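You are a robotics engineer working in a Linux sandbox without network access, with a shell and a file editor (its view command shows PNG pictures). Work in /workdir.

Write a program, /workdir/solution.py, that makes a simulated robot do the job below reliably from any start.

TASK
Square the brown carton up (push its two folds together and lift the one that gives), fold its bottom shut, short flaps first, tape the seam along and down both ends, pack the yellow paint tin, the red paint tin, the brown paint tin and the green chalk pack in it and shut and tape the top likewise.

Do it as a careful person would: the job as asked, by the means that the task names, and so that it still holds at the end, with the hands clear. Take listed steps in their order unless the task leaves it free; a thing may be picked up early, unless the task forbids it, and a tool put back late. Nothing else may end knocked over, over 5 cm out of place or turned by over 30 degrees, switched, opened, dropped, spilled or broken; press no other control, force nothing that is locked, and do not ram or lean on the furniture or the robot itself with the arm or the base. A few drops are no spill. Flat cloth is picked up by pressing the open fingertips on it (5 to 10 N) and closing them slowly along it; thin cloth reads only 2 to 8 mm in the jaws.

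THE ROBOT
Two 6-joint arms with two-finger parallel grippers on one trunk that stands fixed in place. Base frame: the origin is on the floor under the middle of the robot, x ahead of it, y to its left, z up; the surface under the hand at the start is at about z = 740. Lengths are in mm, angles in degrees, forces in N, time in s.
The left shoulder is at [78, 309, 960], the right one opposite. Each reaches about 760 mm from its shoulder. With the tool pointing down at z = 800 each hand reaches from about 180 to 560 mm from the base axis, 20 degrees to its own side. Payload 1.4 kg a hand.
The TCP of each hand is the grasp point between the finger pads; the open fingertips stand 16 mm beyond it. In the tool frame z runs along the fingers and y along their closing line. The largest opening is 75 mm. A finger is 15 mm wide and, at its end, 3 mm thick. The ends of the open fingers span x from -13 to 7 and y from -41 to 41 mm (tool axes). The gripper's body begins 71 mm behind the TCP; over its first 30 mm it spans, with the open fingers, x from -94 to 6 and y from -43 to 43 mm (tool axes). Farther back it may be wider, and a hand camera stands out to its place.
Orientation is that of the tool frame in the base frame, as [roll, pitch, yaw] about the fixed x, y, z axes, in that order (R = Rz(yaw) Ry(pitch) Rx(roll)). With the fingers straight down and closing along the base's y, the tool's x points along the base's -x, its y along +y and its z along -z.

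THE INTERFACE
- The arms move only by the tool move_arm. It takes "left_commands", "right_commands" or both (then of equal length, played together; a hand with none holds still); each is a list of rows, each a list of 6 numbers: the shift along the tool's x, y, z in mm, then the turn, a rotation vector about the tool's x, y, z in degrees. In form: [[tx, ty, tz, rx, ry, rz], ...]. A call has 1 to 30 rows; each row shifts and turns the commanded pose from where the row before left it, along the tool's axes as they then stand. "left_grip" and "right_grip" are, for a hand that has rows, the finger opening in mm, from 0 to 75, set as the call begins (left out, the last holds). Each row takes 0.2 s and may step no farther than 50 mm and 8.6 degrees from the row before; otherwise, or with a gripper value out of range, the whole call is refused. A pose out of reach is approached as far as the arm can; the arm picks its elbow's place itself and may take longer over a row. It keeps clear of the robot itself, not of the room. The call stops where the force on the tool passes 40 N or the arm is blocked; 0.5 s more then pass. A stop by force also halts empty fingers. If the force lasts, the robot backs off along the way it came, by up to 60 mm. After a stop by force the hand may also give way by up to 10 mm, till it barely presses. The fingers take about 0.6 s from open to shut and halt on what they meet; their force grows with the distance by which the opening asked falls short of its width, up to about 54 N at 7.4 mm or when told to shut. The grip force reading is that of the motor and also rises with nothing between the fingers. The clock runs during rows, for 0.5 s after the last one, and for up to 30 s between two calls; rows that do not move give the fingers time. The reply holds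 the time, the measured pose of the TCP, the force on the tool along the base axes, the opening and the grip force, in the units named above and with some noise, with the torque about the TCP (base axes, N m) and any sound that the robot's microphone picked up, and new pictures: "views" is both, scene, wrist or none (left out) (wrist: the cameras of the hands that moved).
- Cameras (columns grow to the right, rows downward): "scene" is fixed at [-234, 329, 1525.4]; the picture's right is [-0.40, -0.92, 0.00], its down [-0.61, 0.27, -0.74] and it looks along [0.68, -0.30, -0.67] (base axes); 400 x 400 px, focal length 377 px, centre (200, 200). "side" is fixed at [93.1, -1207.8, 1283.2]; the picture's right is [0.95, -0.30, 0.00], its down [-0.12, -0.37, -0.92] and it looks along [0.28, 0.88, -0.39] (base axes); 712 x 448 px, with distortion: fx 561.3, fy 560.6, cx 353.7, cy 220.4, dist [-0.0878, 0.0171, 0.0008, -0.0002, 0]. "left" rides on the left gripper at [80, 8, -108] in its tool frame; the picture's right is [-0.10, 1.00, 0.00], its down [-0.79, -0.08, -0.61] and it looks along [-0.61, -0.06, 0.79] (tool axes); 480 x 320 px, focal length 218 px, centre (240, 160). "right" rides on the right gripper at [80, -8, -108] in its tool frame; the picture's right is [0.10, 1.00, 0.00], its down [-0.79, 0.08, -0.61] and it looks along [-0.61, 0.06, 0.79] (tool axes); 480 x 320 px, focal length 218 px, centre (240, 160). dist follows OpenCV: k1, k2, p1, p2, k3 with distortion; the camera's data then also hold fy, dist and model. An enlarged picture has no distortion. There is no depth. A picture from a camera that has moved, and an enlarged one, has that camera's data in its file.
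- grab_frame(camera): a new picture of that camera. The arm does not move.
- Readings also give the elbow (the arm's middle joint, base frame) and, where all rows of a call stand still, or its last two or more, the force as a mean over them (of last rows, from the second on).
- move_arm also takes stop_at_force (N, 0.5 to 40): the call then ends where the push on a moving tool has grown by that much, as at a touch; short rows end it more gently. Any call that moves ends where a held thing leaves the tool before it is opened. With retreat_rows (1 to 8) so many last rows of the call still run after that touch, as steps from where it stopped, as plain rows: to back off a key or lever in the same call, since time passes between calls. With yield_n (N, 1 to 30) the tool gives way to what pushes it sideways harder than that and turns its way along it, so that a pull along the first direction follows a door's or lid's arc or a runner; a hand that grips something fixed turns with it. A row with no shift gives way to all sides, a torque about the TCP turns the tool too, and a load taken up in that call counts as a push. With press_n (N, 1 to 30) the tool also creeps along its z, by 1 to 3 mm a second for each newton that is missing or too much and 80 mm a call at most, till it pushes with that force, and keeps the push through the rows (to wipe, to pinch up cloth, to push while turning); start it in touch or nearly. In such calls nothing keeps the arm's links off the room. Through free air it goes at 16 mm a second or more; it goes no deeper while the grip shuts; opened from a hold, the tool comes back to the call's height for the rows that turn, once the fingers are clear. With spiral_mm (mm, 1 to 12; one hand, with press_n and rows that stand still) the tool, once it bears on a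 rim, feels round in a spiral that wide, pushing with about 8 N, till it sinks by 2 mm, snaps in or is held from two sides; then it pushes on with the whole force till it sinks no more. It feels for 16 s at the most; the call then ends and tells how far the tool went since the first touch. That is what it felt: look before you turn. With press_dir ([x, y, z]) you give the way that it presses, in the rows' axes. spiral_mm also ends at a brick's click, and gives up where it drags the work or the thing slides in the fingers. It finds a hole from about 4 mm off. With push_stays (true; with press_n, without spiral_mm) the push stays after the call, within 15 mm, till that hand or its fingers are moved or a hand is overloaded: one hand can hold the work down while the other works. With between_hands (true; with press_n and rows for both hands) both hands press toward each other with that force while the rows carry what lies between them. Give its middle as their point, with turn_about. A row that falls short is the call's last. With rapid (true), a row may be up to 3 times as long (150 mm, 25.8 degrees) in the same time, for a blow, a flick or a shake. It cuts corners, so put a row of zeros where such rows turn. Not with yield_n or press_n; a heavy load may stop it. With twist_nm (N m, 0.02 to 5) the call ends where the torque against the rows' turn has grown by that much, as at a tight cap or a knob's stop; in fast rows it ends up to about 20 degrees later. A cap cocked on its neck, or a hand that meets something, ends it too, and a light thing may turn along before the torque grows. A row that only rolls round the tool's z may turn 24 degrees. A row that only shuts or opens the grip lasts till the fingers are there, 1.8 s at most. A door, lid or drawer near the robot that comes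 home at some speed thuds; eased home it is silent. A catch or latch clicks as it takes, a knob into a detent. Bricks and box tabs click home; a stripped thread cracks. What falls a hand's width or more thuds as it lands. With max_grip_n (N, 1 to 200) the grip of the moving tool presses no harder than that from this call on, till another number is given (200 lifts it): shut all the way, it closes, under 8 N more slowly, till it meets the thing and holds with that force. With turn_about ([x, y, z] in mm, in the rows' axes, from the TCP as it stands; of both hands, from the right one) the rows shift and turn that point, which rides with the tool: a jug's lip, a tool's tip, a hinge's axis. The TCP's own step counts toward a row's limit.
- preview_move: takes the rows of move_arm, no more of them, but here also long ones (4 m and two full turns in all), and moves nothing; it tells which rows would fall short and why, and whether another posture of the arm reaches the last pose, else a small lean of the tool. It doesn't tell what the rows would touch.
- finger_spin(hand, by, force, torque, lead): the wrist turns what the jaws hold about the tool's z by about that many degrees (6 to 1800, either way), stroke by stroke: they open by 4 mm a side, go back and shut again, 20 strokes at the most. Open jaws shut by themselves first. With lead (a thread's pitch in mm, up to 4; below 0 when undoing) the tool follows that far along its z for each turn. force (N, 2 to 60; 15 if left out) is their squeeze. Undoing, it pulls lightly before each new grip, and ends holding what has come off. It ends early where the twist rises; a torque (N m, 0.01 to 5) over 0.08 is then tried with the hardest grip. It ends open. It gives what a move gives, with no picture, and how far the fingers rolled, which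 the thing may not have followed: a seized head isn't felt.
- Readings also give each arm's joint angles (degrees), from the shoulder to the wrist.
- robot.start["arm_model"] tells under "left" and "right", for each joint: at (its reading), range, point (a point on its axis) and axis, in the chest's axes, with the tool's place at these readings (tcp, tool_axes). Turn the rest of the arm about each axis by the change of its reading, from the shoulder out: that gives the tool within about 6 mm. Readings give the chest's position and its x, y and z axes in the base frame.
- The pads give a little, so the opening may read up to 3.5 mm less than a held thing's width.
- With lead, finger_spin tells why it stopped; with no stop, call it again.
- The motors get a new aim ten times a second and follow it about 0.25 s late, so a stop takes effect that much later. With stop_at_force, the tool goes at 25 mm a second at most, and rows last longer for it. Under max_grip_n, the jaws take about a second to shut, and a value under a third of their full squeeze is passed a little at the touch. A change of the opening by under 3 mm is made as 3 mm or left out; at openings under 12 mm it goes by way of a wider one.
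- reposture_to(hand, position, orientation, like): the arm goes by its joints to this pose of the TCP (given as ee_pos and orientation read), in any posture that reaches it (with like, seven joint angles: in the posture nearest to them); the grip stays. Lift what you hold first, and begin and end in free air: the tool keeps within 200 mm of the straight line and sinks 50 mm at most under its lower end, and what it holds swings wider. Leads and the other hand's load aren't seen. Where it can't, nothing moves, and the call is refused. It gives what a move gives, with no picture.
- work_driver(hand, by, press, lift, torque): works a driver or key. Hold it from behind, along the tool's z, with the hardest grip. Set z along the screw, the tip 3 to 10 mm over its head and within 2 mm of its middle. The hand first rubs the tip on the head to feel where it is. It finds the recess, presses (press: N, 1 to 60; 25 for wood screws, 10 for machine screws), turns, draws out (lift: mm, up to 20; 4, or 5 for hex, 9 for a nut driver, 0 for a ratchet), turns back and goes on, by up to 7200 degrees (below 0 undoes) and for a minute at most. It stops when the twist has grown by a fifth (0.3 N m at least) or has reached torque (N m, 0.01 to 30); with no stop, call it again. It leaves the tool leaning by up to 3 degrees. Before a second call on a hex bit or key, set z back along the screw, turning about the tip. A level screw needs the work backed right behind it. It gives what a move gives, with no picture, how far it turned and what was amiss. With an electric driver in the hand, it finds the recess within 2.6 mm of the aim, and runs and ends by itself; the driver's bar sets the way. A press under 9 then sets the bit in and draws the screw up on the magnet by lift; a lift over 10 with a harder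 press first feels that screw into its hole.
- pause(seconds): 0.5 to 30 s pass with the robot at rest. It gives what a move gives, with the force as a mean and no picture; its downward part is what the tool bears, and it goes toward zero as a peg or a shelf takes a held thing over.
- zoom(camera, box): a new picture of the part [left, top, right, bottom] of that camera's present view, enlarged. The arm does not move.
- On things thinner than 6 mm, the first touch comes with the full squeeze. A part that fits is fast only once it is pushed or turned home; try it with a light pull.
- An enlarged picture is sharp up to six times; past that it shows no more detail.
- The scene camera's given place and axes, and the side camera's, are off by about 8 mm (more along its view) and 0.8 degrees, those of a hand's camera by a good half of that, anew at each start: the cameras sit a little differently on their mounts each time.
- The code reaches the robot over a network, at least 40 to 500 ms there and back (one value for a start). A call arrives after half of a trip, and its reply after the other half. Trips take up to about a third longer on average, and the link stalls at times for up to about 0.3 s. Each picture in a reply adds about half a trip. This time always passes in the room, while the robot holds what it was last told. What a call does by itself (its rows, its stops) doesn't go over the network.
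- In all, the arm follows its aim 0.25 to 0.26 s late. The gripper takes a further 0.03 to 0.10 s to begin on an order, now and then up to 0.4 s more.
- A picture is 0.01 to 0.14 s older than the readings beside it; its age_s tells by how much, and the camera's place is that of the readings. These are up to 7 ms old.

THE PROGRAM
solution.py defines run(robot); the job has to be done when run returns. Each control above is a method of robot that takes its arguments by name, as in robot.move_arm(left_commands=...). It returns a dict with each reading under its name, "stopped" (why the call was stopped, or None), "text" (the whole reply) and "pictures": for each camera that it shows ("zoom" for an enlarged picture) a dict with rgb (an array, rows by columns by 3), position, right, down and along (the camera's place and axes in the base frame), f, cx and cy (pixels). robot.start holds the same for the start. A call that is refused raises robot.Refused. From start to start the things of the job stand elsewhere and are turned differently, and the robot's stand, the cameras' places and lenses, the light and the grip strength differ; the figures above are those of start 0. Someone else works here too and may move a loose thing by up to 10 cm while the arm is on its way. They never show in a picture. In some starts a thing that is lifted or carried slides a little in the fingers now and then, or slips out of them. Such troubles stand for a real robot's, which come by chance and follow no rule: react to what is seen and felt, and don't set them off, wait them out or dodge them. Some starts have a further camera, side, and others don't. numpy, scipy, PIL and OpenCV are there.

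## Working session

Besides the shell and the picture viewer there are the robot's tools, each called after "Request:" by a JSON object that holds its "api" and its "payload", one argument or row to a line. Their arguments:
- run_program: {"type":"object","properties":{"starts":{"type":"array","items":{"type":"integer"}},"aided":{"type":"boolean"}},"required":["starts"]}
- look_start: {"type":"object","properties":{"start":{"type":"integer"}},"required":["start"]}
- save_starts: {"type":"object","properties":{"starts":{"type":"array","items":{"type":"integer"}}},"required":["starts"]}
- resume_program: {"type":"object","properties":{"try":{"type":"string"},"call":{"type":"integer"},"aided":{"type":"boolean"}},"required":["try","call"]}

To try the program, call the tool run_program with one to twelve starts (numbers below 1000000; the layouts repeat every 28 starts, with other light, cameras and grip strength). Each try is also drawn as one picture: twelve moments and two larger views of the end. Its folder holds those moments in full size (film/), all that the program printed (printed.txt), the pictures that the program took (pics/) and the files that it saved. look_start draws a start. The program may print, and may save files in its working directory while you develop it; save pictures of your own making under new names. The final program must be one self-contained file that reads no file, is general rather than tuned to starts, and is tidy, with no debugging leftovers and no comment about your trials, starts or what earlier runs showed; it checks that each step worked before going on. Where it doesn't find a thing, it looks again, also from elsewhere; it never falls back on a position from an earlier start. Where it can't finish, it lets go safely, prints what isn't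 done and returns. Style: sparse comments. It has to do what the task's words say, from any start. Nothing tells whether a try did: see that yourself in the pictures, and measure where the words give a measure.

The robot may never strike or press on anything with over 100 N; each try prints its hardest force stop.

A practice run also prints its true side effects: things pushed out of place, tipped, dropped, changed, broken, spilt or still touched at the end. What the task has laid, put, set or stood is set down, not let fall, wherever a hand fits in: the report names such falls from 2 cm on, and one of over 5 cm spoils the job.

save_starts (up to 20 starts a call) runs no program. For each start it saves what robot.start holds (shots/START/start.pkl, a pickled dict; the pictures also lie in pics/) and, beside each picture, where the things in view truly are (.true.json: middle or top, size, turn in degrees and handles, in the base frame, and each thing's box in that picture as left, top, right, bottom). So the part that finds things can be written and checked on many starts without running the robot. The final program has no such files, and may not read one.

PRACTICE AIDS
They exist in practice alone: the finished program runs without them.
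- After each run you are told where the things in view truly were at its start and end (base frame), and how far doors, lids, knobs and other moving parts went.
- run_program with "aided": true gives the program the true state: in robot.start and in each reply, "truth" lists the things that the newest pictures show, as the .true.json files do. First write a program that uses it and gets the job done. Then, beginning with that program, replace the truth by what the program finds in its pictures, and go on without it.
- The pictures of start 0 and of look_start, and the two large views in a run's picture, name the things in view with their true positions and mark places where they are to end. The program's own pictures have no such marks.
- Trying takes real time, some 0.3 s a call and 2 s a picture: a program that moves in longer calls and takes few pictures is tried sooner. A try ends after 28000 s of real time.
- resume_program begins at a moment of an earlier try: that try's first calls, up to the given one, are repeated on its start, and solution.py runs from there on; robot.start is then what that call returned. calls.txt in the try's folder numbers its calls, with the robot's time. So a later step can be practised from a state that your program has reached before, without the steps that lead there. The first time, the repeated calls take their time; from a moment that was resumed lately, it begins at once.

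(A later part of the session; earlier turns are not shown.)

```bash
cd /workdir; cat src/20_sight.py; cat tools/b.sh tools/final.sh tools/ed.py
```

```text
# ---------------------------------------------------------------- sight

SHEET = Pose((0, -96.5, 0), Rx(63))
FLAT = 2.2


def ramp(x, low, high):
    return np.clip((x - low) / (high - low), 0, 1)


def sample(image, pixels):
    flat = (pixels.reshape(-1, pixels.shape[-2], 2) - 0.5).astype(np.float32)
    values = cv2.remap(image, flat, None, cv2.INTER_LINEAR)
    return values.reshape(pixels.shape[:-1] + image.shape[2:])


class View:
    """A hand camera's picture, with a map for each colour, judged against the pale table."""

    def __init__(self, picture, arm):
        self.arm, self.q = arm, arm.q
        self.f, self.centre = picture['f'], V(picture['cx'], picture['cy'])
        self.rgb = cv2.GaussianBlur(picture['rgb'].astype(np.float32), (0, 0), 0.7)
        tone = np.log(self.rgb + 4)
        tone -= np.median(tone[tone[..., 2] >= np.percentile(tone[..., 2], 88)], axis=0)
        a, b, light = tone[..., 0] - tone[..., 1], tone[..., 1] - tone[..., 2], tone.mean(2)
        hue, depth = atan(b, a), np.hypot(a, b)

        def colour(low, high, pale, deep):
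            off = np.abs(wrap(hue - (low + high) / 2)) - (high - low) / 2
            return ramp(off, 10, 0) * ramp(depth, pale, deep)

        self.maps = {
            'card': colour(44, 70, 0.08, 0.28),
            'tape': colour(48, 68, 0.42, 0.55),
            'yellow': colour(72, 90, 0.3, 0.7) * ramp(light, -1.3, -1.0),
            'red': colour(-8, 15, 0.15, 0.4),
            'brown': colour(24, 40, 0.08, 0.25) * ramp(light, -0.2, -0.45),
            'green': colour(112, 150, 0.12, 0.35),
            'pale': ramp(depth, 0.2, 0.12) * ramp(light, -0.6, -0.4),
            'ink': ramp(light, -0.2, -0.45)}
        robot = np.uint8((light < -0.9) & (b < 0.08) & (a < 0.08))
        self.light, self.shown = light, np.float32(1 - cv2.dilate(cv2.erode(robot, np.ones((5, 5))), np.ones((11, 11))))

    def camera(self):
        return self.arm.true(self.q) @ self.arm.mount

    def project(self, points):
        p = self.camera().inverse()(points)
        return self.centre + self.f * p[..., :2] / np.maximum(p[..., 2:], 1)

    def outline(self, parts):
        """Points along the silhouette of convex parts: the two corners that each lies between, its share and normal."""
        pixels = self.project(np.vstack(parts))
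        starts = np.cumsum([0] + [len(part) for part in parts])
        hulls = [i + cv2.convexHull(np.float32(pixels[i:j]), returnPoints=False)[:, 0] for i, j in zip(starts, starts[1:])]
        rows = []
        for hull in hulls:
            for i, j in zip(hull, np.roll(hull, -1)):
                n = int(min(np.linalg.norm(pixels[j] - pixels[i]), 600) / 5 + 0.7)
                rows += [(i, j, (k + 0.5) / n) for k in range(n)]
        i, j, t = np.reshape(rows, (-1, 3)).T
        i, j, t = np.int32(i), np.int32(j), t[:, None]
        corners = np.vstack(parts)
        points = self.project(corners[i] * (1 - t) + corners[j] * t)
        normals = unit(pixels[j] - pixels[i]) @ [[0, -1], [1, 0]]
        keep = ((points > 2) & (points < 2 * self.centre - 2)).all(1)
        for hull in hulls:
            edges = pixels[np.roll(hull, -1)] - pixels[hull]
            for out in (1, 3):
                spokes = (points + out * normals)[:, None] - pixels[hull]
                keep &= (spokes[..., 0] * edges[:, 1] - spokes[..., 1] * edges[:, 0]).max(1) > 0
        return i[keep], j[keep], t[keep], points[keep], normals[keep]

    def edges(self, parts, colour, reach):
        """The outline's points that have an edge of this colour within reach, with where it lies, and their share."""
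        i, j, t, points, normals = self.outline(parts)
        if not len(i):
            return i, j, t, points, normals, 0
        steps = np.arange(-reach - 4, reach + 4.1, 0.5)
        lines = points[:, None] + steps[:, None] * normals[:, None]
        like, shown = sample(self.maps[colour], lines), sample(self.shown, lines)
        window = lambda values, start: np.stack([values[:, start + k:len(steps) - 16 + start + k] for k in range(6)])
        clear = np.minimum(window(shown, 1).min(0), window(shown, 10).min(0)) > 0.9
        score = (window(like, 1).mean(0) - window(like, 10).mean(0)) * clear
        best = (score * (1 - 0.4 * (steps[8:-8] / reach) ** 2)).argmax(1)
        good = score[np.arange(len(i)), best] > 0.35
        near = points + steps[8 + best, None] * normals
        fine = np.arange(-3, 3.1, 0.25)
        rgb = sample(self.rgb, near[:, None] + fine[:, None] * normals[:, None])
        slope = np.einsum('nkc,nc->nk', rgb[:, 4:] - rgb[:, :-4], rgb[:, -1] - rgb[:, 0])
        weight = np.maximum(slope - 0.6 * slope.max(1, keepdims=True), 1e-6)
        found = near + (weight @ fine[2:-2] / weight.sum(1))[:, None] * normals
        return i[good], j[good], t[good], found[good], normals[good], clear[:, len(steps) // 2 - 8].sum()


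def fit(views, shape, colour, x, spread, reaches=(25, 16, 10, 6, 4, 2.5)):
    """Fits the silhouette of shape(x) to the views. Returns x and the share of the outline that is seen there."""
    x, spread = np.array(x, float), np.array(spread, float)
    prior = x.copy()
    for reach in reaches:
        parts = shape(x)
        matches = [view.edges(parts, colour, reach) for view in views]

        def misses(x):
            corners = np.vstack(shape(x))
            return np.concatenate([((view.project(corners[i] * (1 - t) + corners[j] * t) - found) * normals).sum(1)
                                   for view, (i, j, t, found, normals, _) in zip(views, matches)])

        miss = misses(x)
        slopes = np.stack([(misses(x + step) - miss) * 100 for step in np.diag(spread / 100)], 1)
        change = np.zeros(len(x))
        for _ in range(8):
            weighted = slopes.T / (1 + ((miss + slopes @ change) / (0.3 * reach)) ** 2) / max(4, reach)
            firmness = weighted @ slopes + np.eye(len(x))
            change = -np.linalg.solve(firmness, weighted @ miss + (x - prior) / spread)
        x = x + change * spread
    miss = misses(x)
    fit.miss = miss  #DEV
    return x, (np.abs(miss) < 2).sum() / max(sum(m[-1] for m in matches), 15)


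def colour_at(views, colour, points):
    """The mean of a colour over the views that show these points, and how many do."""
    total, count = 0, 0
    for view in views:
        pixels = view.project(points)
        shown = sample(view.shown, pixels)
        total, count = total + shown * sample(view.maps[colour], pixels), count + shown
    return total / np.maximum(count, 0.5), count


def hunt(views, colour, inside, outside, spots, yaws=(0,)):
    """The spot and yaw at which a pattern's inside points best show a colour and its outside points don't."""
    best = (-np.inf, None)
    for yaw in yaws:
        like = colour_at(views, colour, np.float32(spots[:, None] + np.vstack([inside, outside]) @ Rz(yaw).T))[0]
        scores = like[:, :len(inside)].mean(1) - like[:, len(inside):].mean(1)
        if scores.max() > best[0]:
            best = scores.max(), np.r_[spots[scores.argmax(), :2], yaw]
    return best


def grid(xs, ys, step):
    return slab(np.arange(xs[0], xs[1] + 1, step), np.arange(ys[0], ys[1] + 1, step), [TABLE])


def around(spot, radius, step):
    return grid(spot[0] + V(-radius, radius), spot[1] + V(-radius, radius), step)


def slab(xs, ys, zs):
    return V(*[(x, y, z) for x in xs for y in ys for z in zs])


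def drum(radius, zs, step=15):
    return V(*[(radius * cos(a), radius * sin(a), z) for a in range(0, 360, step) for z in zs])


@dataclass(frozen=True)
class Carton:
    """Where the carton rests and how it is folded.

    Its frame lies in the middle of the walls, x along the long ones and z toward the upper end. Roll is the turn
    from standing so, shear the angle between the walls. The flaps go round from the long one at -y; 0 is straight.
    """
    x: float
    y: float
    yaw: float
    roll: float = -90
    shear: float = FLAT
    upper: tuple = (0, 0, 0, 0)
    lower: tuple = (0, 0, 0, 0)

    def at(self, spot, **changes):
        return replace(self, x=spot[0], y=spot[1], yaw=spot[2], **changes)

    @property
    def spot(self):
        return V(self.x, self.y, self.yaw)

    @property
    def frame(self):
        R = Rz(self.yaw) @ Rx(-self.roll)
        return Pose((self.x, self.y, TABLE - (boards(self.shear, self.upper, self.lower) @ R[2]).min()), R)

    @property
    def rim(self):
        return self.frame @ Pose((0, 0, 50.5))

    @property
    def parts(self):
        return list(self.frame(boards(self.shear, self.upper, self.lower)))

    @property
    def block(self):
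        corners = boards(self.shear, self.upper, self.lower).reshape(-1, 3)
        low, high = corners.min(0), corners.max(0)
        return Block(self.frame @ Pose((low + high) / 2), *(high - low) / 2)


@lru_cache(200)
def boards(shear, upper, lower):
    lean = V(70 * cos(shear), 70 * sin(shear), 0)
    corners = V([-100, 0, 0], [100, 0, 0], [100, 0, 0], [-100, 0, 0]) + np.outer((-1, -1, 1, 1), lean)
    found = []
    for k, start in enumerate(corners):
        along = corners[(k + 1) % 4] - start
        width, wall = np.linalg.norm(along), Pose(start, Rz(atan(along[1], along[0])))
        found.append(wall(slab((-1.5, width + 1.5), (-3.5, 0), (-50.5, 50.5))))
        for end, angle in ((1, upper[k]), (-1, lower[k])):
            flap = wall @ Pose((0, 0, end * (50.5 - 3.5 * (k % 2))), Rx(-end * angle))
            found.append(flap(slab((3, width - 3), (-3.5, 0), (0, end * 71))))
    return np.array(found)


def find_carton(views, guess):
    """The carton near where it is thought to be, and the share of its outline that the views bear out."""
    def carton(x):
        return guess.at(x, shear=x[3], upper=tuple(x[4:8]), lower=tuple(x[8:]))

    flat = guess.shear < 5
    spread = [30, 30, 10, 0.01 if flat else 12 if guess.shear < 60 else 3] + [0.01 if flat or abs(a - 90) < 0.1 else 8 for a in guess.upper]
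    spread += [0.01 if flat or abs(a - 90) < 0.1 else 3 for a in guess.lower]

    def from_spot(spot):
        """Folds that are far from the guess have to fit clearly better, since the leaflet's drawings look like card."""
        folds = np.r_[guess.shear, guess.upper, guess.lower]
        whole = fit(views, lambda x: guess.at(x).parts, 'card', spot, spread[:3], (25, 16, 10))[0]
        near = fit(views, lambda x: carton(x).parts, 'card', np.r_[whole, folds], spread, (8, 6, 4, 2.5))
        far = near if near[1] > 0.9 else fit(views, lambda x: carton(x).parts, 'card', np.r_[spot, folds], spread)
        return far if far[1] > near[1] + 0.04 else near

    x, seen = from_spot(guess.spot)
    if seen < 0.7:
        home = guess.at((0, 0, 0))
        walls = np.vstack(home.parts[::3]) - TABLE * UP
        inside = (walls - walls.mean(0)) * 0.9 + walls.mean(0)
        half = np.abs(np.vstack(home.parts)[:, :2]).max(0) + 15
        outside = np.vstack([slab((-half[0], half[0]), half[1] * V(-0.7, 0, 0.7), [0]),
                             slab(half[0] * V(-0.7, 0, 0.7), (-half[1], half[1]), [0])])
        spot = hunt(views, 'card', inside, outside, around(guess.spot, 150, 10), guess.yaw + np.arange(-45, 46, 7.5))[1]
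        x, seen = max((x, seen), from_spot(spot), key=lambda found: found[1])
    return carton(x), seen


def tape_shown(views, rim):
    """How much of the seam and of each end below it differs from the card on both sides; None where no view tells."""
    parts = [(UP, slab(range(-90, 91, 10), [0], [3.5]))]
    parts += [(V(end, 0, 0), slab([103.5 * end], [0], range(-8, -37, -4))) for end in (1, -1)]
    for normal, line in parts:
        points, shares = rim(line + V(-42, -7, 7, 42)[:, None, None] * (0, 1, 0)), []
        for view in views:
            pixels = view.project(points)
            shown = sample(view.shown, pixels).min(0) > 0.9
            if shown.mean() > 0.5 and unit(rim.inverse()(view.camera().p) - line.mean(0)) @ normal > 0.25:
                tone = np.log(sample(view.rgb, pixels) + 4)
                contrast = np.linalg.norm(tone[1:3] - (tone[0] + tone[3]) / 2, axis=2).min(0)
                tape_shown.contrast.append(np.percentile(contrast[shown], (10, 50)).round(2).tolist())  #DEV
                shares.append(np.mean(contrast[shown] > 0.075))
        yield max(shares, default=None)
tape_shown.contrast = []  #DEV


def camera_place(views):
    """Where a hand's camera sits in the tool frame, from where it sees the tips of the open fingers."""
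    view = views[0]
    dark = cv2.resize(np.percentile([v.light for v in views], 90, axis=0), None, fx=4, fy=4) < -0.6
    across, sums = 0, 0
    for tip in V([4.8, -39.5, 13.3], [4.8, 39.5, 13.3]):
        x, y = np.int32(4 * view.project(view.arm.true(view.q)(tip)))
        labels = cv2.connectedComponents(np.uint8(dark[y - 130:y + 130, x - 160:x + 160]))[1]
        rows, columns = np.nonzero(labels == 1 + np.bincount(labels.ravel(), minlength=2)[1:].argmax())
        if len(rows) < 50 or rows.min() == 0:
            return None
        top = rows < rows.min() + 14
        pixel = V(columns[top].mean() + x - 159.5, rows[top].mean() + y - 129.5) / 4
        ray = unit(view.arm.mount.R @ V(*(pixel - view.centre), view.f))
        square = np.eye(3) - np.outer(ray, ray)
        across, sums = across + square, sums + square @ tip
    seat = np.linalg.solve(across, sums)
    return seat if np.linalg.norm(seat - view.arm.told.p) < 20 else None


def fit_arms(views, spot):
    """Fits both arms' joint offsets, bases and camera mounts to pictures of the flat carton."""
    arms = list(dict.fromkeys(view.arm for view in views))
    mounts, spread = [], [30, 30, 6, 1]
    for arm in arms:
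        seat = camera_place([view for view in views if view.arm is arm])
        mounts.append(Pose(arm.mount.p if seat is None else seat, arm.mount.R))
        spread += [1.2] * 3 + [3] * 3 + [10, 4, 8] + [5 if seat is None else 0.7] * 3 + [0.5] * 3

    def shape(x):
        for arm, mount, own in zip(arms, mounts, x[4:].reshape(len(arms), -1)):
            arm.offset, arm.base, arm.mount = own[:6], own[6:9], mount @ Pose(own[9:12], turn(own[12:]))
        return [part + x[3] * unit((part - V(*x[:2], 0)) * (1, 1, 0)) for part in Carton(*x[:3]).parts]

    x, seen = fit(views, shape, 'card', np.r_[spot, np.zeros(len(spread) - 3)], spread, (50, 40, 30, 20, 12, 7, 4, 2.5))
    shape(x)
    return x[:3], seen


def find_flat(views):
    """The flat carton's x, y and yaw, roughly."""
    inside = slab((-150, -75, 0, 75, 150), (-100, -35, 35, 100), [8])
    outside = np.vstack([slab((-195, 195), (-100, -35, 35, 100), [8]), slab((-150, -75, 0, 75, 150), (-145, 145), [8])])
    _, x = hunt(views, 'card', inside, outside, grid((220, 720), (-480, 200), 20), range(-140, 40, 10))
    score, x = hunt(views, 'card', inside, outside, around(x, 30, 10), x[2] + np.arange(-9, 10, 3))
    return x if score > 0.4 else None


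def turned_round(views, flat):
    """Whether the slots in the flat carton's upper layer show that it lies the other way round."""
    def slot(u):
        lines = level(*flat)(slab(u + np.arange(-6, 7), np.r_[-115:-55:10, 65:125:10], [10])).reshape(13, -1, 3)
        light = np.sum([sample(view.light * view.shown, view.project(lines)).mean(1) for view in views], axis=0)
        return light.min() - np.median(light)

    return slot(30) < slot(-30)


def find_thing(views, name, spots, old=None):
    """A thing's x, y, yaw and the height at which it seems to stand, or None."""
    colour, turns = name, [np.arange(-180, 180, 10) if old is None else V(0, -10, 10)]
    if name == 'gun':
        colour, shapes = 'red', [[drum(37, (54, 55)), slab((-190, -64), (-34.5, -14), (15, 43))]]
        inside = np.vstack([drum(22, [55], 90), slab((-180, -145, -110, -74), [-23], [35])])
        outside = np.vstack([drum(55, [55], 90), slab((-165, -105), (-60, 14), [35]), slab((-203, -52), [-23], [35])])
    elif name == 'green':
        turns, shapes = np.arange(-105, 75, 15).reshape(4, 3), [[slab((-37.5, 37.5), (-22.5, 22.5), (0, 26))]]
        inside, outside = slab((-30, 0, 30), (-15, 15), [22]), np.vstack([slab((-25, 25), (-38, 38), [22]), drum(55, [22], 180)])
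    else:  # a tin's label goes only part of the way round, so its lid may be all that has its colour
        lid = drum(25, (30, 38))
        turns, shapes = [V(0)], [[lid, drum(23, (3.5, 30))], [lid]]
        inside, outside = np.vstack([drum(17, [37], 45), [0, 0, 37]]), drum(34, [37], 45)
    spread = 8, 8, 10 if name in ('gun', 'green') else 0.001, 3
    found = [hunt(views, colour, inside, outside, spots, yaws + (0 if old is None else old[2])) for yaws in turns]
    starts = [x for score, x in found if score > 0.35] + [old] * (old is not None)
    find_thing.score, find_thing.seen = max(score for score, x in found), 0  #DEV
    if not starts:
        return None
    reaches = (6, 4, 3, 3) if old is None else (14, 9, 6, 4, 3, 3)
    x, seen = max((fit(views, lambda x: [level(*x)(part) for part in parts], colour, [*start[:3], TABLE], spread, reaches)
                   for start in starts for parts in shapes), key=lambda found: found[1])
    find_thing.seen = seen  #DEV
    return x if seen > 0.35 else None


def find_grip(view, grip, spread):
    """The hold on the tape gun by the edge of its roll: how far it is shifted and turned in the jaws from this one."""
    def held(x):
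        return grip @ Pose(x[:3], Ry(x[3]))

    tool, roll = view.arm.true(view.q), drum(55, (5, 53), 10)
    x, seen = max((fit([view], lambda x: [(tool @ held(x).inverse())(roll)], colour, np.zeros(4), spread, (20, 14, 9, 6, 4, 3))
                   for colour in ('tape', 'card')), key=lambda found: found[1])
    print('grip', x, seen)  #DEV
    if seen < 0.3 or abs(x[3]) > 12:
        raise Trouble('the tape gun has slipped in the hand')
    return held(x)


def find_leaflet(views):
    """The leaning leaflet's x, y and yaw, by its two rows of drawings."""
    inside = SHEET(slab(np.add.outer((-146, -49, 49, 146), (-22, 22)).ravel(), (65, 200), [0]))
    outside = SHEET(np.vstack([slab((-146, -49, 49, 146), (15, 122), [0]), slab((-205, 205), (65, 200), [0])]))
    _, x = hunt(views, 'ink', inside, outside, grid((550, 950), (-500, 200), 16), range(-130, -49, 8))
    score, x = hunt(views, 'ink', inside, outside, around(x, 20, 5), x[2] + np.arange(-8, 9, 2))
    find_leaflet.score = score  #DEV
    return x if score > 0.4 else None


def find_table(views, spot):
    """The outline of the table top on which this spot lies."""
    points = grid((100, 800), (-800, 800), 5).reshape(141, -1, 3)
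    (pale, count), card = colour_at(views, 'pale', points), colour_at(views, 'card', points)[0]
    flat = np.hypot(*(points - spot)[..., :2].T).T < 100
    top = cv2.morphologyEx(np.uint8((pale > 0.6) | flat), cv2.MORPH_OPEN, np.ones((5, 5)))
    labels = cv2.connectedComponents(cv2.dilate(top, np.ones((3, 3))) | np.uint8((card > 0.6) & (points[..., 1] < spot[1] + 250)))[1]
    mine = (labels == np.median(labels[flat])) & (pale > 0.6) & (top > 0)
    return cv2.convexHull(np.float32(points[mine][:, :2]))
#!/bin/bash
# b.sh LAST [run stage] [extra.py] : development build
cd /workdir; R=None; [ -n "$2" ] && R="('$2',$3)"
{ cat src/10_base.py src/20_sight.py src/30_poses.py src/40_job.py src/50_steps.py; echo; echo "LAST=${1:-99}; RESUME=$R; PROBE=${PROBE:-0}"; cat dev/harness.py $4; } > solution.py; python3 -m py_compile solution.py
[ -n "$2" ] && grep "== $3 " runs/$2/log.txt; true
#!/bin/bash
cd /workdir; cat src/00_head.py src/10_base.py src/20_sight.py src/30_poses.py src/40_job.py src/50_steps.py src/60_run.py | grep -v '#DEV' > solution.py; python3 -m py_compile solution.py; wc solution.py
def sub(p,*pairs):
    p='/workdir/'+p; s=open(p).read()
    for a,b in pairs:
        assert s.count(a)==1,(p,a,s.count(a))
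        s=s.replace(a,b)
    open(p,'w').write(s)
def between(p,a,b,new):
    p='/workdir/'+p; s=open(p).read(); i=s.index(a); j=s.index(b,i) if b else len(s)
    open(p,'w').write(s[:i]+new+s[j:])
```

```bash
cd /workdir; grep -E "TROUBLE|STOP|FAILED|missed|AGAIN|LIMIT|NEAR|SHORT|ANCHOR" runs/115_start56/log.txt | cut -c1-220; cat dev/harness.py; cat scratch/t21.py; cat scratch/t22.py
```

```text
239 SHORT 239 (right hand out of reach, approached as far as the arm can) (row 21 (row 21: the arm would meet the robot's body; short by 5.0 mm and 5.0 degrees))
239 TRAVEL AGAIN right [11.3 -0.8 -3.4 -0.8 14.2 -5.5]
240 SHORT 240 (right hand out of reach, approached as far as the arm can) (row 1 (row 1: the arm would meet the robot's body; short by 12.0 mm and 8.0 degrees))
240 TRAVEL AGAIN right [11.3 -0.8 -3.4 -0.8 14.2 -5.5]
241 SHORT 241 (right hand out of reach, approached as far as the arm can) (row 1 (row 1: the arm would meet the robot's body; short by 22.0 mm and 3.0 degrees))
241 TRAVEL AGAIN right [-60.6   6.2  17.5 -44.2 -35.9 -40.9]
242 SHORT 242 (right hand out of reach, approached as far as the arm can) (row 1 (row 1: the arm would meet the robot's body; short by 23.0 mm and 3.0 degrees))
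242 TRAVEL AGAIN right [-60.6   6.2  17.5 -44.3 -35.9 -40.8]
255 ANCHOR right False [ 0.1 -2.6 -4.7] [0.  1.  0.4]
715 TRAVEL AGAIN left [ 0.5 -0.2 -2.1 -7.4 -0.6  2.6]
716 TRAVEL AGAIN left [-0.2  3.7  2.7  3.7  0.4 -1.5]
716 TROUBLE Trouble('the arm does not get where it is sent') turn_over carry travel
721 ANCHOR left False [ 1.8 -0.2 -4.5] [-0.2  0.7  0.1]
781 missed yellow 38.20
797 missed yellow 38.20
812 missed yellow 38.00
833 missed yellow 38.40
837 TROUBLE Trouble('the yellow paint tin can not be picked up') pack set_in pick
859 missed yellow 38.20
875 missed yellow 38.00
891 missed yellow 38.00
906 missed yellow 38.00
921 missed yellow 38.00
1368 STOP stopped in row 4 (left hand): the arm was blocked; the commanded pose is now the measured one
1368 TROUBLE Trouble('the arm was stopped (stopped in row 4 (left hand): the arm was blocked; the commanded pose is now the measured one)') tape run_tape roll move send send
1409 TRAVEL AGAIN right [-1.5 -4.6  2.5 -5.5 -2.1  4.2]
1410 TRAVEL AGAIN right [ 0.7 -1.3  0.2 -3.7 -1.7 -0.2]
1410 TROUBLE Trouble('the arm does not get where it is sent') tape run_tape travel
1415 TRAVEL AGAIN right [  1.9   5.  -12.    2.7  -5.5  -0.7]
1429 ANCHOR right False [ 1.  -0.2 -1.1] [ 0.6  0.4 -0.2]
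1508 STOP stopped in row 4 (left hand): the arm was blocked; the commanded pose is now the measured one
1508 TROUBLE Trouble('the arm was stopped (stopped in row 4 (left hand): the arm was blocked; the commanded pose is now the measured one)') tape run_tape roll move send send
1551 TRAVEL AGAIN right [-1.2 -4.1  2.  -4.2 -1.8  3.4]
1552 TRAVEL AGAIN right [ 0.5 -1.1 -1.2 -2.6 -1.8 -0.7]
1552 TROUBLE Trouble('the arm does not get where it is sent') tape run_tape travel
1557 TRAVEL AGAIN right [  1.7   4.7 -10.9   1.6  -5.4  -0.8]
1570 SHORT 1570 (right hand out of reach, approached as far as the arm can) (row 19 (row 19: joint 4 at its end (1 is at the shoulder); short by 12.0 mm and 5.0 degrees))
1570 TRAVEL AGAIN right [-15.   22.9 -21.    2.9  -6.9  32.5]
1572 ANCHOR right False [-1.8  0.3  0.6] [ 0.   0.2 -0.1]
1572 FAILED (, line 1919, in do , line 1783, in tape , line 1796, in run_tape , line 417, in travel) Trouble('the arm does not get where it is sent')


import pickle, sys, types, time, traceback, os
np.set_printoptions(precision=1, suppress=True, linewidth=220)
def _register():
    m = sys.modules.get(__name__) or sys.modules.setdefault(__name__, types.ModuleType(__name__))
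    for k in ('Pose', 'Block', 'Arm', 'Carton', 'View'): setattr(m, k, globals()[k])
class _Un(pickle.Unpickler):
    def find_class(s, mod, name): return globals()[name] if name in ('Pose', 'Block', 'Arm', 'Carton', 'View') else super().find_class(mod, name)
class Counter:
    def __init__(s, robot, n=0): s._r = robot; s.n = n; s.start = robot.start; s.Refused = robot.Refused; s.truth = {}; s.fresh = set()
    def __getattr__(s, k):
        f = getattr(s._r, k)
        def g(**kw):
            r = f(**kw); s.n += 1; s.last = r
            for t in r.get('truth', []): n = t['name'].replace('brown carton ', ''); s.truth[n] = t; s.fresh.add(n)
            return r
        return g
def fmt(x):
    if isinstance(x, Carton): return f'[{x.x:.0f} {x.y:.0f} {x.yaw:.1f} r{x.roll:.0f} s{x.shear:.0f} U' + ','.join('%.0f' % a for a in x.upper) + ' L' + ','.join('%.0f' % a for a in x.lower) + ']'
    if isinstance(x, (float, np.floating)): return '%.2f' % x
    if isinstance(x, dict): return ' '.join(f'{k}{fmt(v)}' for k, v in x.items())
    if isinstance(x, (list, tuple)): return '(' + ' '.join(map(fmt, x)) + ')'
    return str(x)
class Dev(Job):
    gauge = Pose((0, 0, 0))
    def say(s, *a):
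        with open('log.txt', 'a') as f: print(s.robot.n, *map(fmt, a), file=f)
    def snap(s, side):
        pic = s.robot.grab_frame(camera=side)['pictures'][side]; v = View(pic, s.arms[side]); v.n = s.robot.n; v.raw = pic['rgb']; return v
    def true_carton(s):
        T, F = s.robot.truth, s.robot.fresh; g = lambda n: s.gauge(T[n]['centre']); o = []
        if {'back wall', 'brown carton'} <= F: o.append((g('back wall') + g('brown carton')) / 2)
        elif {'left wall', 'right wall'} <= F: o.append((g('left wall') + g('right wall')) / 2)
        if 'brown carton' in F: o += ['y%.1f' % (wrap(T['brown carton']['yaw'] + atan(s.gauge.R[1, 0], s.gauge.R[0, 0]) + 70, 180) - 70), 't%s' % T['brown carton'].get('tilt')]
        for n in ('right wall', 'left wall'):
            if n in F: o.append('s%.0f' % T[n]['now']); break
        return o + [''.join(w[0] for w in n.replace('back', 'k').split()[:2]) + '=%.0f' % T[n]['now'] for n in sorted(F) if 'flap' in n and 2.5 < abs(T[n]['now']) and abs(T[n]['now'] - 90) > 1.5]
    def probe(s, *a):
        if PROBE: s.robot.fresh = set(); s.robot.grab_frame(camera='scene'); s.say('   probe', *a, '|', *s.true_carton())
    def report(s, what, *a, views=None, **k):
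        T = s.robot.truth; extra = []
        if what == 'calibrate' and 'back wall' in T:
            w = T['back wall']; yaw = atan(w['axis'][1], w['axis'][0]) + 90; yaw = a[0][2] + wrap(yaw - a[0][2], 180)
            true = level(*w['centre'][:2], atan(w['axis'][1], w['axis'][0]) + 90) @ Pose((-70, 0, 0))
            s.gauge = level(*a[0]) @ level(*true.p[:2], yaw).inverse(); extra = ['true', true.p[:2], yaw]
        if what == 'calibrate': extra += [arm.offset for arm in s.arms.values()]
        if what == 'survey':
            for n, x in a[0].items():
                t = T.get(GOODS.get(n, {'gun': 'red tape gun', 'leaflet': 'carton leaflet'}.get(n)))
                if t: extra += [n, (x[:2] - s.gauge(V(*t['centre']) + (n == 'gun') * Rz(t['yaw']) @ V(36, 8.5, 0))[:2])]
            extra += ['table', s.table[:, 0].min(0), s.table[:, 0].max(0)]
        if what == 'close':
            t = T.get(GOODS.get(a[0], 'red tape gun')); extra = [find_thing.score, find_thing.seen]
            if t: extra += ['true', s.gauge(V(*t['centre']) + (a[0] == 'gun') * Rz(t['yaw']) @ V(36, 8.5, 0)), t['yaw'], t.get('tilt')]
        if what == 'TROUBLE': extra = [l.strip().split(', ')[-1][3:] for l in traceback.format_exc().split('\n') if 'File' in l][1:]
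        if what == 'tape': extra = [tape_shown.contrast]; tape_shown.contrast = []
        if what == 'look': extra = ['| true'] + s.true_carton()
        if views is not None:
            _register(); s.robot.fresh = set()
            pickle.dump((what, a, k, [(v.arm.side, v.q, cv2.imencode('.png', v.raw)[1], v.f, v.centre) for v in views], s.arms, s.gauge, T), open('v_%04d_%s.pkl' % (s.robot.n, what), 'wb'))
        s.say(what, *a, *extra)
    def send(s, commands, rest=0, **o):
        try: super().send(commands, rest, **o)
        finally:
            for h in commands:
                w = s.arms[h].__dict__.pop('worst', (99,))
                if w[0] < -0.5: s.say('  LIMIT', h, V(*w))
                a = s.arms[h]
                with open('trace.txt', 'a') as f: print(s.robot.n, h[0], 'tip', a.pose(TIP), 'err', a.pose(TIP) - a.aim(TIP), 'rot', rotvec(a.pose.R @ a.aim.R.T), 'F', a.aim.wrench[:3], a.force, 'w', a.width, file=f)
            g = gap_between(*[a.balls(a.q) for a in s.arms.values()])
            if g < 8: s.say('  NEAR', round(g))
            heard = s.reply.get('heard')
            if heard and 'rip' != str(heard): s.say('  heard', heard)
def run(robot):
    _register(); first = 0
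    if RESUME:
        first = RESUME[1]; n, state = _Un(open(f'/workdir/runs/{RESUME[0]}/state_{first}.pkl', 'rb')).load()
        job = Dev.__new__(Dev); job.__dict__.update(state); job.robot = Counter(robot, n)
    else: job = Dev(Counter(robot))
    import builtins; globals()['print'] = lambda *a, **k: builtins.print(*a, **k) if k else job.say(*a)
    t0 = time.time()
    for i, (name, step) in enumerate(job.steps()):
        if i < first: continue
        pickle.dump((job.robot.n, {k: v for k, v in job.__dict__.items() if k not in ('robot', 'reply')}), open(f'state_{i}.pkl', 'wb'))
        job.say('==', i, name, 't%.0f real %.0f cpu %.0f' % (getattr(job, 'reply', robot.start)['time_s'], time.time() - t0, time.process_time()))
        if i >= LAST: break
        try: job.do(step)
        except Exception as e:
            job.say('FAILED', [l.strip()[18:] for l in traceback.format_exc().split('\n') if 'File' in l][1:], repr(e)); builtins.print('FAILED', i, name, job.robot.n, repr(e)); return
    builtins.print('done', job.robot.n)
exec(open('/workdir/tools/data.py').read())
def job(run,k):
    n,state=Un(open(f'/workdir/runs/{run}/state_{k}.pkl','rb')).load()
    j=Job.__new__(Job); j.__dict__.update(state); j.report=lambda *a,**k:None; return j
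def detail(j,carton):
    gun = np.vstack([hand_balls(20), balls_of('gun', TAPING)])
    first, second = (on_both_long_flaps(carton, 3), hand_balls(45)), (beside_seam(carton, 4), SHUT)
    print(carton.spot,'footing %.1f'%j.footing(carton))
    for distance, left,lean in ((-TAPE_END, first,None), (-110, first,None), (-35, first,None), (82, second,None), (125, second,None), (TAPE_END, second,None),(TAPE_END,second,28)):
        point, normal, _ = track(distance); out = 25 * (abs(distance) == TAPE_END)
        hands=dict(left=left, right=(rolling(carton.rim, point + out * normal, lean or gun_lean(distance)), gun)); sh=[]; s='  %5.0f'%distance
        for side,(pose,shape) in hands.items():
            q=j.arms[side].joints(pose); sh.append(j.arms[side].balls(q,shape)); m=np.minimum(q-LIMITS[:,0],LIMITS[:,1]-q)
            g,n=min((b.gap(sh[-1])/2,n) for n,b in j.blocks.items() if n not in('carton','gun'))
            s+=f' | {side} j{m.argmin()} {m.min():.1f} {n} {g:.1f}'
        print(s,'| arms %.1f'%((gap_between(*sh)-5)/1.5))
if __name__=='__main__':
    j=job('115_start56',13); print(j.spots['leaflet'])
    for spot in ((445,-180,-34),(445,120,-16),(460,90,-16),(385,-120,-34),(400,-60,-28),(415,0,-28),(430,60,-22),(460,180,-10)):
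        detail(j,j.carton.at(spot))
__name__='x'; exec(open('/workdir/scratch/t21.py').read())
j=job('115_start56',13)
for spot in ((445,-180,-34),(385,-120,-34),(490,-60,-28),(460,-150,-34),(460,-60,-28),(460,90,-16)):
    c=j.carton.at(spot)
    for name,p in (('seam',beside_seam(c,4,18)),('brace',beside_seam(c,4,18,4)),('flaps',on_both_long_flaps(c,3,12))):
        a=j.left; q=a.joints(p); d=np.degrees(torques('left',q,p.wrench)/STIFFNESS); f=fk('left',q+d); g=fk('left',q)
        print(spot,name,q,d,'%.0f mm %.1f deg'%(np.linalg.norm(f.p-g.p),np.linalg.norm(rotvec(f.R@g.R.T))))
```

```bash
cd /workdir; awk '$1>=690 && $1<=960' runs/115_start56/log.txt | cut -c1-200 | head -90; awk '$1>=712 && $1<=722' runs/115_start56/trace.txt | cut -c1-200
```

```text
695 look [335 63 -94.6 r90 s89 U90,90,90,90 L-2,-2,1,1] 0.82 | true [330.8  63.9 813.5] y-93.8 t180 s88
695 station turning_room [415  60 -90] 8.07 -18.20
695 drag [334.8  63.4 -94.6] [415.  60. -90.] (0 103.50) ((55 165) (55 210)) [20.3 15.8]
701 lags [1.5 2.9] [0.2 0.5] [0. 0.]
702 lags [1.5 2.9] [0.2 0.7] [-0.2 -0.5]
703 lags [1.5 2.9] [0.  1.1] [-0.5 -0.9]
714 look [413 60 -91.6 r90 s88 U90,90,90,90 L-1,-2,-2,2] 1.00 | true [409.9  58.5 813.5] y-90.8 t180 s88
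714 station turning_room [415  60 -90] 8.47 6.53
714 station turning_room [415  60 -90] 8.47 6.53
715 TRAVEL AGAIN left [ 0.5 -0.2 -2.1 -7.4 -0.6  2.6]
716 TRAVEL AGAIN left [-0.2  3.7  2.7  3.7  0.4 -1.5]
716 TROUBLE Trouble('the arm does not get where it is sent') turn_over carry travel
721 ANCHOR left False [ 1.8 -0.2 -4.5] [-0.2  0.7  0.1]
728 look [412 60 -91.2 r90 s88 U90,90,90,90 L-0,-1,-2,2] 0.99 | true [409.9  58.5 813.5] y-90.8 t180 s88
728 station turning_room [415  60 -90] 8.78 7.10
728 station turning_room [415  60 -90] 8.78 7.10
744 look [409 61 -94.3 r180 s88 U90,90,90,90 L1,-1,0,2] 0.96 | true [406.3  60.  792. ] y-93.8 t90 s88
744 == 7 pack the yellow paint tin t1502 real 2725 cpu 49
744 station packing_room [385  40 -36] 10.00 -36.68
744 drag [409.1  61.1 -94.3] [369.1  70.  -48. ] (0 103.50) ((45 210) (45 135)) [11.3 11.4]
751 lags [3.6 2.4] [-1.  -0.3] [0. 0.]
752 lags [3.6 2.4] [ 1.5 -0.9] [-0.9 -0.5]
753 lags [3.6 2.4] [4.1 0.7] [-1.3 -1.2]
764 look [370 74 -47.1 r0 s92 U1,0,2,3 L90,90,90,90] 0.97 | true [367.1  72.2 792.5] y-47.8 t90 s88
764 station packing_room [385  40 -36] 10.00 10
766 close yellow [320.7 340.7 -12.8 740.5] None 0.07 0.02 true [273.8 355.3 765. ] 116.00 88
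771 close yellow [270.9 354.7   0.  739.8] [275.7 358.6   0.  738.9] 0.95 0.52 true [273.8 355.3 765. ] 116.00 88
773 close yellow [275.7 358.6   0.  738.9] [275.7 360.   -0.  739.1] 0.88 0.44 true [273.8 355.3 765. ] 116.00 88
781 missed yellow 38.20
787 close yellow [268.7 360.2  -0.  739.9] [265.5 357.5  -0.  739.5] 1.00 0.50 true [270.7 361.3 765. ] 140.00 88
789 close yellow [265.5 357.5  -0.  739.5] [270.7 365.3  -0.  739.3] 0.90 0.44 true [270.7 361.3 765. ] 140.00 88
797 missed yellow 38.20
803 close yellow [265.  363.8  -0.  740. ] [267.3 367.5   0.  738.8] 1.00 0.42 true [267.6 364.2 765. ] 140.00 88
805 close yellow [267.3 367.5   0.  738.8] [261.3 362.3   0.  739.2] 1.00 0.42 true [267.6 364.2 765. ] 140.00 88
812 missed yellow 38.00
818 close yellow [274.3 355.2  -0.  739.9] [274.2 355.3   0.  738.9] 0.95 0.44 true [273.9 351.3 765. ] 140.00 88
820 close yellow [274.2 355.3   0.  738.9] None 0.96 0.32 true [273.9 351.3 765. ] 140.00 88
825 close yellow [273.1 352.9  -0.  739.8] [267.8 347.2  -0.  739.6] 1.00 0.48 true [273.9 351.3 765. ] 140.00 88
827 close yellow [267.8 347.2  -0.  739.6] [273.8 354.2  -0.  739.8] 0.95 0.42 true [273.9 351.3 765. ] 140.00 88
833 missed yellow 38.40
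837 TROUBLE Trouble('the yellow paint tin can not be picked up') pack set_in pick
847 look [370 73 -46.8 r0 s91 U1,1,2,3 L90,90,90,90] 0.96 | true [367.1  72.2 792.5] y-47.8 t90 s88
847 station packing_room [385  40 -36] 10.00 10
849 close yellow [267.3 358.3   0.  739.9] [264.4 355.6   0.  739.6] 1.00 0.50 true [269.8 358.3 765. ] 139.00 88
851 close yellow [264.4 355.6   0.  739.6] [264.  355.9   0.  740.6] 0.99 0.46 true [269.8 358.3 765. ] 139.00 88
859 missed yellow 38.20
865 close yellow [253.1 362.4   0.  739.8] [248.6 358.7  -0.  739.9] 1.00 0.46 true [254.7 362.9 765. ] 139.00 88
867 close yellow [248.6 358.7  -0.  739.9] [252.2 358.2  -0.  738.7] 1.00 0.42 true [254.7 362.9 765. ] 139.00 88
875 missed yellow 38.00
881 close yellow [251.9 360.6  -0.  739.8] [246.1 354.6  -0.  739.6] 1.00 0.47 true [251.8 357.9 764. ] 141.00 88
883 close yellow [246.1 354.6  -0.  739.6] [247.2 354.6  -0.  740.6] 0.99 0.43 true [251.8 357.9 764. ] 141.00 88
891 missed yellow 38.00
897 close yellow [249.9 358.3  -0.  739.8] [242.  349.9  -0.  739.6] 1.00 0.54 true [247.8 353.8 764. ] 140.00 88
899 close yellow [242.  349.9  -0.  739.6] [242.6 350.2   0.  740.9] 0.94 0.40 true [247.8 353.8 764. ] 140.00 88
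906 missed yellow 38.00
912 close yellow [244.  352.3  -0.  739.9] [237.  344.6  -0.  739.9] 0.94 0.42 true [243.9 348.7 764. ] 141.00 88
914 close yellow [237.  344.6  -0.  739.9] [238.5 345.1  -0.  740.1] 0.94 0.44 true [243.9 348.7 764. ] 141.00 88
921 missed yellow 38.00
927 close yellow [233.7 340.7   0.  739.7] [235.2 340.    0.  739.3] 0.95 0.55 true [238.1 342.6 764. ] 140.00 88
929 close yellow [235.2 340.    0.  739.3] [236.6 341.1  -0.  738.8] 0.83 0.46 true [238.1 342.6 764. ] 140.00 88
949 close yellow [320.  340.  -58.2] [318.8 345.9 -58.2 739.7] 0.97 0.56 true [323.  346.3 765. ] 89.00 88
951 close yellow [318.8 345.9 -58.2 739.7] [320.6 347.  -58.2 740. ] 0.97 0.54 true [323.  346.3 765. ] 89.00 88
953 close yellow [320.6 347.  -58.2 740. ] [320.1 346.1 -58.2 740.8] 0.84 0.46 true [323.  346.3 765. ] 89.00 88
712 r tip [ 279.6  -30.9 1030.3] err [0.1 1.4 1.8] rot [-0.1  0.1  1. ] F [0. 0. 0.] [-2.7 -3.  -3.1] w 75.0
714 r tip [ 304.4 -403.4 1023.2] err [ 1.7 -3.4 -1.1] rot [-0.3  0.2 -0.2] F [0. 0. 0.] [ 6.7 -1.9  3.9] w 75.0
715 l tip [408.8 189.8 859.3] err [21.8 -0.7 24.2] rot [-0.1 -7.4 -0.6] F [0. 0. 0.] [ 0.8 -1.1 18.8] w 0.0
716 l tip [355.7 187.4 804.4] err [-31.4  -3.1 -30.7] rot [-0.7  8.7  0.2] F [0. 0. 0.] [ 1.2 -1.2 -1.1] w 0.0
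717 l tip [354.3 188.3 801.9] err [-1.3  0.9 -2.5] rot [0.2 0.6 0.3] F [0. 0. 0.] [-1.   0.   1.5] w 0.0
717 r tip [ 303.9 -405.  1021.7] err [ 0.  -1.7 -1.1] rot [-0.   0.4 -0.1] F [0. 0. 0.] [-5.3  2.1 -4.5] w 75.0
718 l tip [353.6 188.6 801.6] err [-2.   1.2 -2.9] rot [0.2 1.  0.3] F [0. 0. 0.] [-0.7 -1.3 -2.7] w 12.0
719 l tip [336.3 225.4 842.7] err [ 0.7  5.1 -2.6] rot [0.7 0.7 1.1] F [0. 0. 0.] [ 0.3 -2.9 -4.1] w 12.0
720 l tip [ 303.1  403.3 1023.6] err [ 0.3  3.3 -0.7] rot [1.  0.4 1. ] F [0. 0. 0.] [ 0.1 -1.2 -3.1] w 75.0
722 r tip [ 304.1 -405.5 1021.7] err [ 0.2 -2.1 -1.1] rot [-0.   0.4 -0.2] F [0. 0. 0.] [-2.1  1.5 -1.7] w 75.0
```

```bash
cd /workdir; ls runs/115_start56 | head -20; ls runs/115_start56/film; cat runs/115_start56/printed.txt | head; grep -n yellow runs/115_start56/log.txt | head -12 | cut -c1-260; awk '$1>=930 && $1<=1010' runs/115_start56/log.txt | cut -c1-160
```

```text
calls.txt
film
film.png
log.txt
pics
printed.txt
solution.py
state_0.pkl
state_1.pkl
state_10.pkl
state_11.pkl
state_12.pkl
state_13.pkl
state_2.pkl
state_3.pkl
state_4.pkl
state_5.pkl
state_6.pkl
state_7.pkl
state_8.pkl
00_0s.png
01_66s.png
02_154s.png
03_237s.png
04_478s.png
05_730s.png
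06_1011s.png
07_1243s.png
08_1704s.png
09_2099s.png
10_2723s.png
11_2999s.png
FAILED 13 tape the top 1572 Trouble('the arm does not get where it is sent')
3:39 survey leaflet[ 657. -191.  -72.] gun[ 502.4 -580.    -8.3  739.9] yellow[363.8  24.4  -0.  738.4] red[360.6 198.5  -0.  740.4] brown[463.2  96.2   0.  739.5] green[272.8 110.7  64.2 741.4] leaflet [-0.6  6.9] gun [2.1 3.1] yellow [ 1.4 -0. ] red [1.2 0.1
13:115 close yellow [363.8  24.4  -0.  738.4] [362.3  26.   -0.  738.9] 1.00 0.87 true [362.4  24.5 759. ] 62.00 0
14:117 close yellow [362.3  26.   -0.  738.9] [362.4  26.7  -0.  739.3] 0.93 0.91 true [362.4  24.5 759. ] 62.00 0
15:138 close yellow [320.  340.  -12.8] [320.7 340.7 -12.8 740.5] 1.00 0.84 true [318.2 340.5 759. ] 49.00 0
178:744 == 7 pack the yellow paint tin t1502 real 2725 cpu 49
186:766 close yellow [320.7 340.7 -12.8 740.5] None 0.07 0.02 true [273.8 355.3 765. ] 116.00 88
187:771 close yellow [270.9 354.7   0.  739.8] [275.7 358.6   0.  738.9] 0.95 0.52 true [273.8 355.3 765. ] 116.00 88
188:773 close yellow [275.7 358.6   0.  738.9] [275.7 360.   -0.  739.1] 0.88 0.44 true [273.8 355.3 765. ] 116.00 88
189:781 missed yellow 38.20
190:787 close yellow [268.7 360.2  -0.  739.9] [265.5 357.5  -0.  739.5] 1.00 0.50 true [270.7 361.3 765. ] 140.00 88
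191:789 close yellow [265.5 357.5  -0.  739.5] [270.7 365.3  -0.  739.3] 0.90 0.44 true [270.7 361.3 765. ] 140.00 88
192:797 missed yellow 38.20
949 close yellow [320.  340.  -58.2] [318.8 345.9 -58.2 739.7] 0.97 0.56 true [323.  346.3 765. ] 89.00 88
951 close yellow [318.8 345.9 -58.2 739.7] [320.6 347.  -58.2 740. ] 0.97 0.54 true [323.  346.3 765. ] 89.00 88
953 close yellow [320.6 347.  -58.2 740. ] [320.1 346.1 -58.2 740.8] 0.84 0.46 true [323.  346.3 765. ] 89.00 88
967 packed yellow [0.9 1.2 4.8] 47.80
971 inside yellow [370 73 -46.8 r0 s91 U1,1,2,3 L90,90,90,90] 0.86
978 look [371 73 -47.1 r0 s92 U1,0,2,3 L90,90,90,90] 0.96 | true [367.1  72.2 792.5] y-47.8 t90 s88
978 == 8 pack the red paint tin t1839 real 3346 cpu 58
978 station packing_room [385  40 -36] 10.00 10
980 close red [424.4 342.6  18.7 740. ] [423.1 340.9  18.7 741.3] 1.00 1.00 true [425.1 340.4 759. ] 163.00 0
982 close red [423.1 340.9  18.7 741.3] [422.2 341.6  18.7 741.3] 1.00 1.00 true [425.1 340.4 759. ] 163.00 0
999 packed red [-1.3 -0.   4.1] 48.80
1003 inside red [371 73 -47.1 r0 s92 U1,0,2,3 L90,90,90,90] 1.00
1010 look [371 73 -46.9 r0 s91 U1,1,2,2 L90,90,90,90] 1.00 | true [367.1  72.2 792. ] y-47.8 t90 s88
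1010 == 9 pack the brown paint tin t1896 real 3454 cpu 59
1010 station packing_room [385  40 -36] 10.00 10
```

```bash
cd /workdir; cat tools/data.py; cat scratch/t20.py; sed -n '712,718p' runs/115_start56/calls.txt | cut -c1-250
```

```text
import pickle,glob,sys,time
exec(compile(''.join(open(f'/workdir/src/{f}.py').read() for f in ('10_base','20_sight','30_poses','40_job','50_steps')),'all.py','exec'))
np.set_printoptions(precision=1,suppress=True,linewidth=200)
class Un(pickle.Unpickler):
    def find_class(s,mod,name): return globals()[name] if name in ('Pose','Block','Arm','Carton','View') else super().find_class(mod,name)
def load(path):
    what,a,k,vs,arms,gauge,T=Un(open(path,'rb')).load(); views=[]
    for side,q,png,f,c in vs:
        arms[side].q=q; v=View(dict(rgb=cv2.imdecode(png,1),f=f,cx=c[0],cy=c[1]),arms[side]); views.append(v)
    return a,k,views,gauge,T
def files(run,what='*'): return sorted(glob.glob(f'/workdir/runs/{run}*/v_*_{what}.pkl'))
def paint(v,parts,colour,reach=3,scale=1):
    im=cv2.resize(np.uint8(v.rgb*(0.6+0.4*v.shown[...,None])),None,fx=scale,fy=scale)
    if parts is not None:
        for p in v.outline(parts)[3]: cv2.circle(im,np.int32(p*scale).tolist(),1,(0,0,255),-1)
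        for p in v.edges(parts,colour,reach)[3]: cv2.circle(im,np.int32(p*scale).tolist(),1,(255,0,255),-1)
    return im
def mont(ims,cols=3,out='/workdir/scratch/a.png'):
    ims=list(ims); ims+=[ims[0]*0]*(-len(ims)%cols)
    cv2.imwrite(out,np.vstack([np.hstack(ims[i:i+cols]) for i in range(0,len(ims),cols)])[...,::-1])
exec(open('/workdir/tools/data.py').read())
ims=[]
fs=[f for f in files('115_start62','close')]
for f in fs:
    a,k,views,gauge,T=load(f)
    if a[0]!='yellow': continue
    t=T['yellow paint tin']; v=views[0]
    p=v.project(gauge(V(*t['centre']))); x,y=np.clip(np.int32(p),(70,70),(410,250))
    im=cv2.resize(np.uint8(v.rgb)[y-70:y+70,x-70:x+70],None,fx=1.8,fy=1.8); cv2.putText(im,f[-14:-10],(3,15),0,0.5,(255,0,0)); ims.append(im)
    if len(ims)in(1,5): print(t)
mont(ims[:10]+ims[14:64:5],5)
712 1425.0 s move_arm
713 1425.2 s grab_frame
714 1428.2 s move_arm
715 1434.5 s move_arm
716 1435.6 s move_arm
717 1436.7 s move_arm
718 1438.4 s move_arm
```

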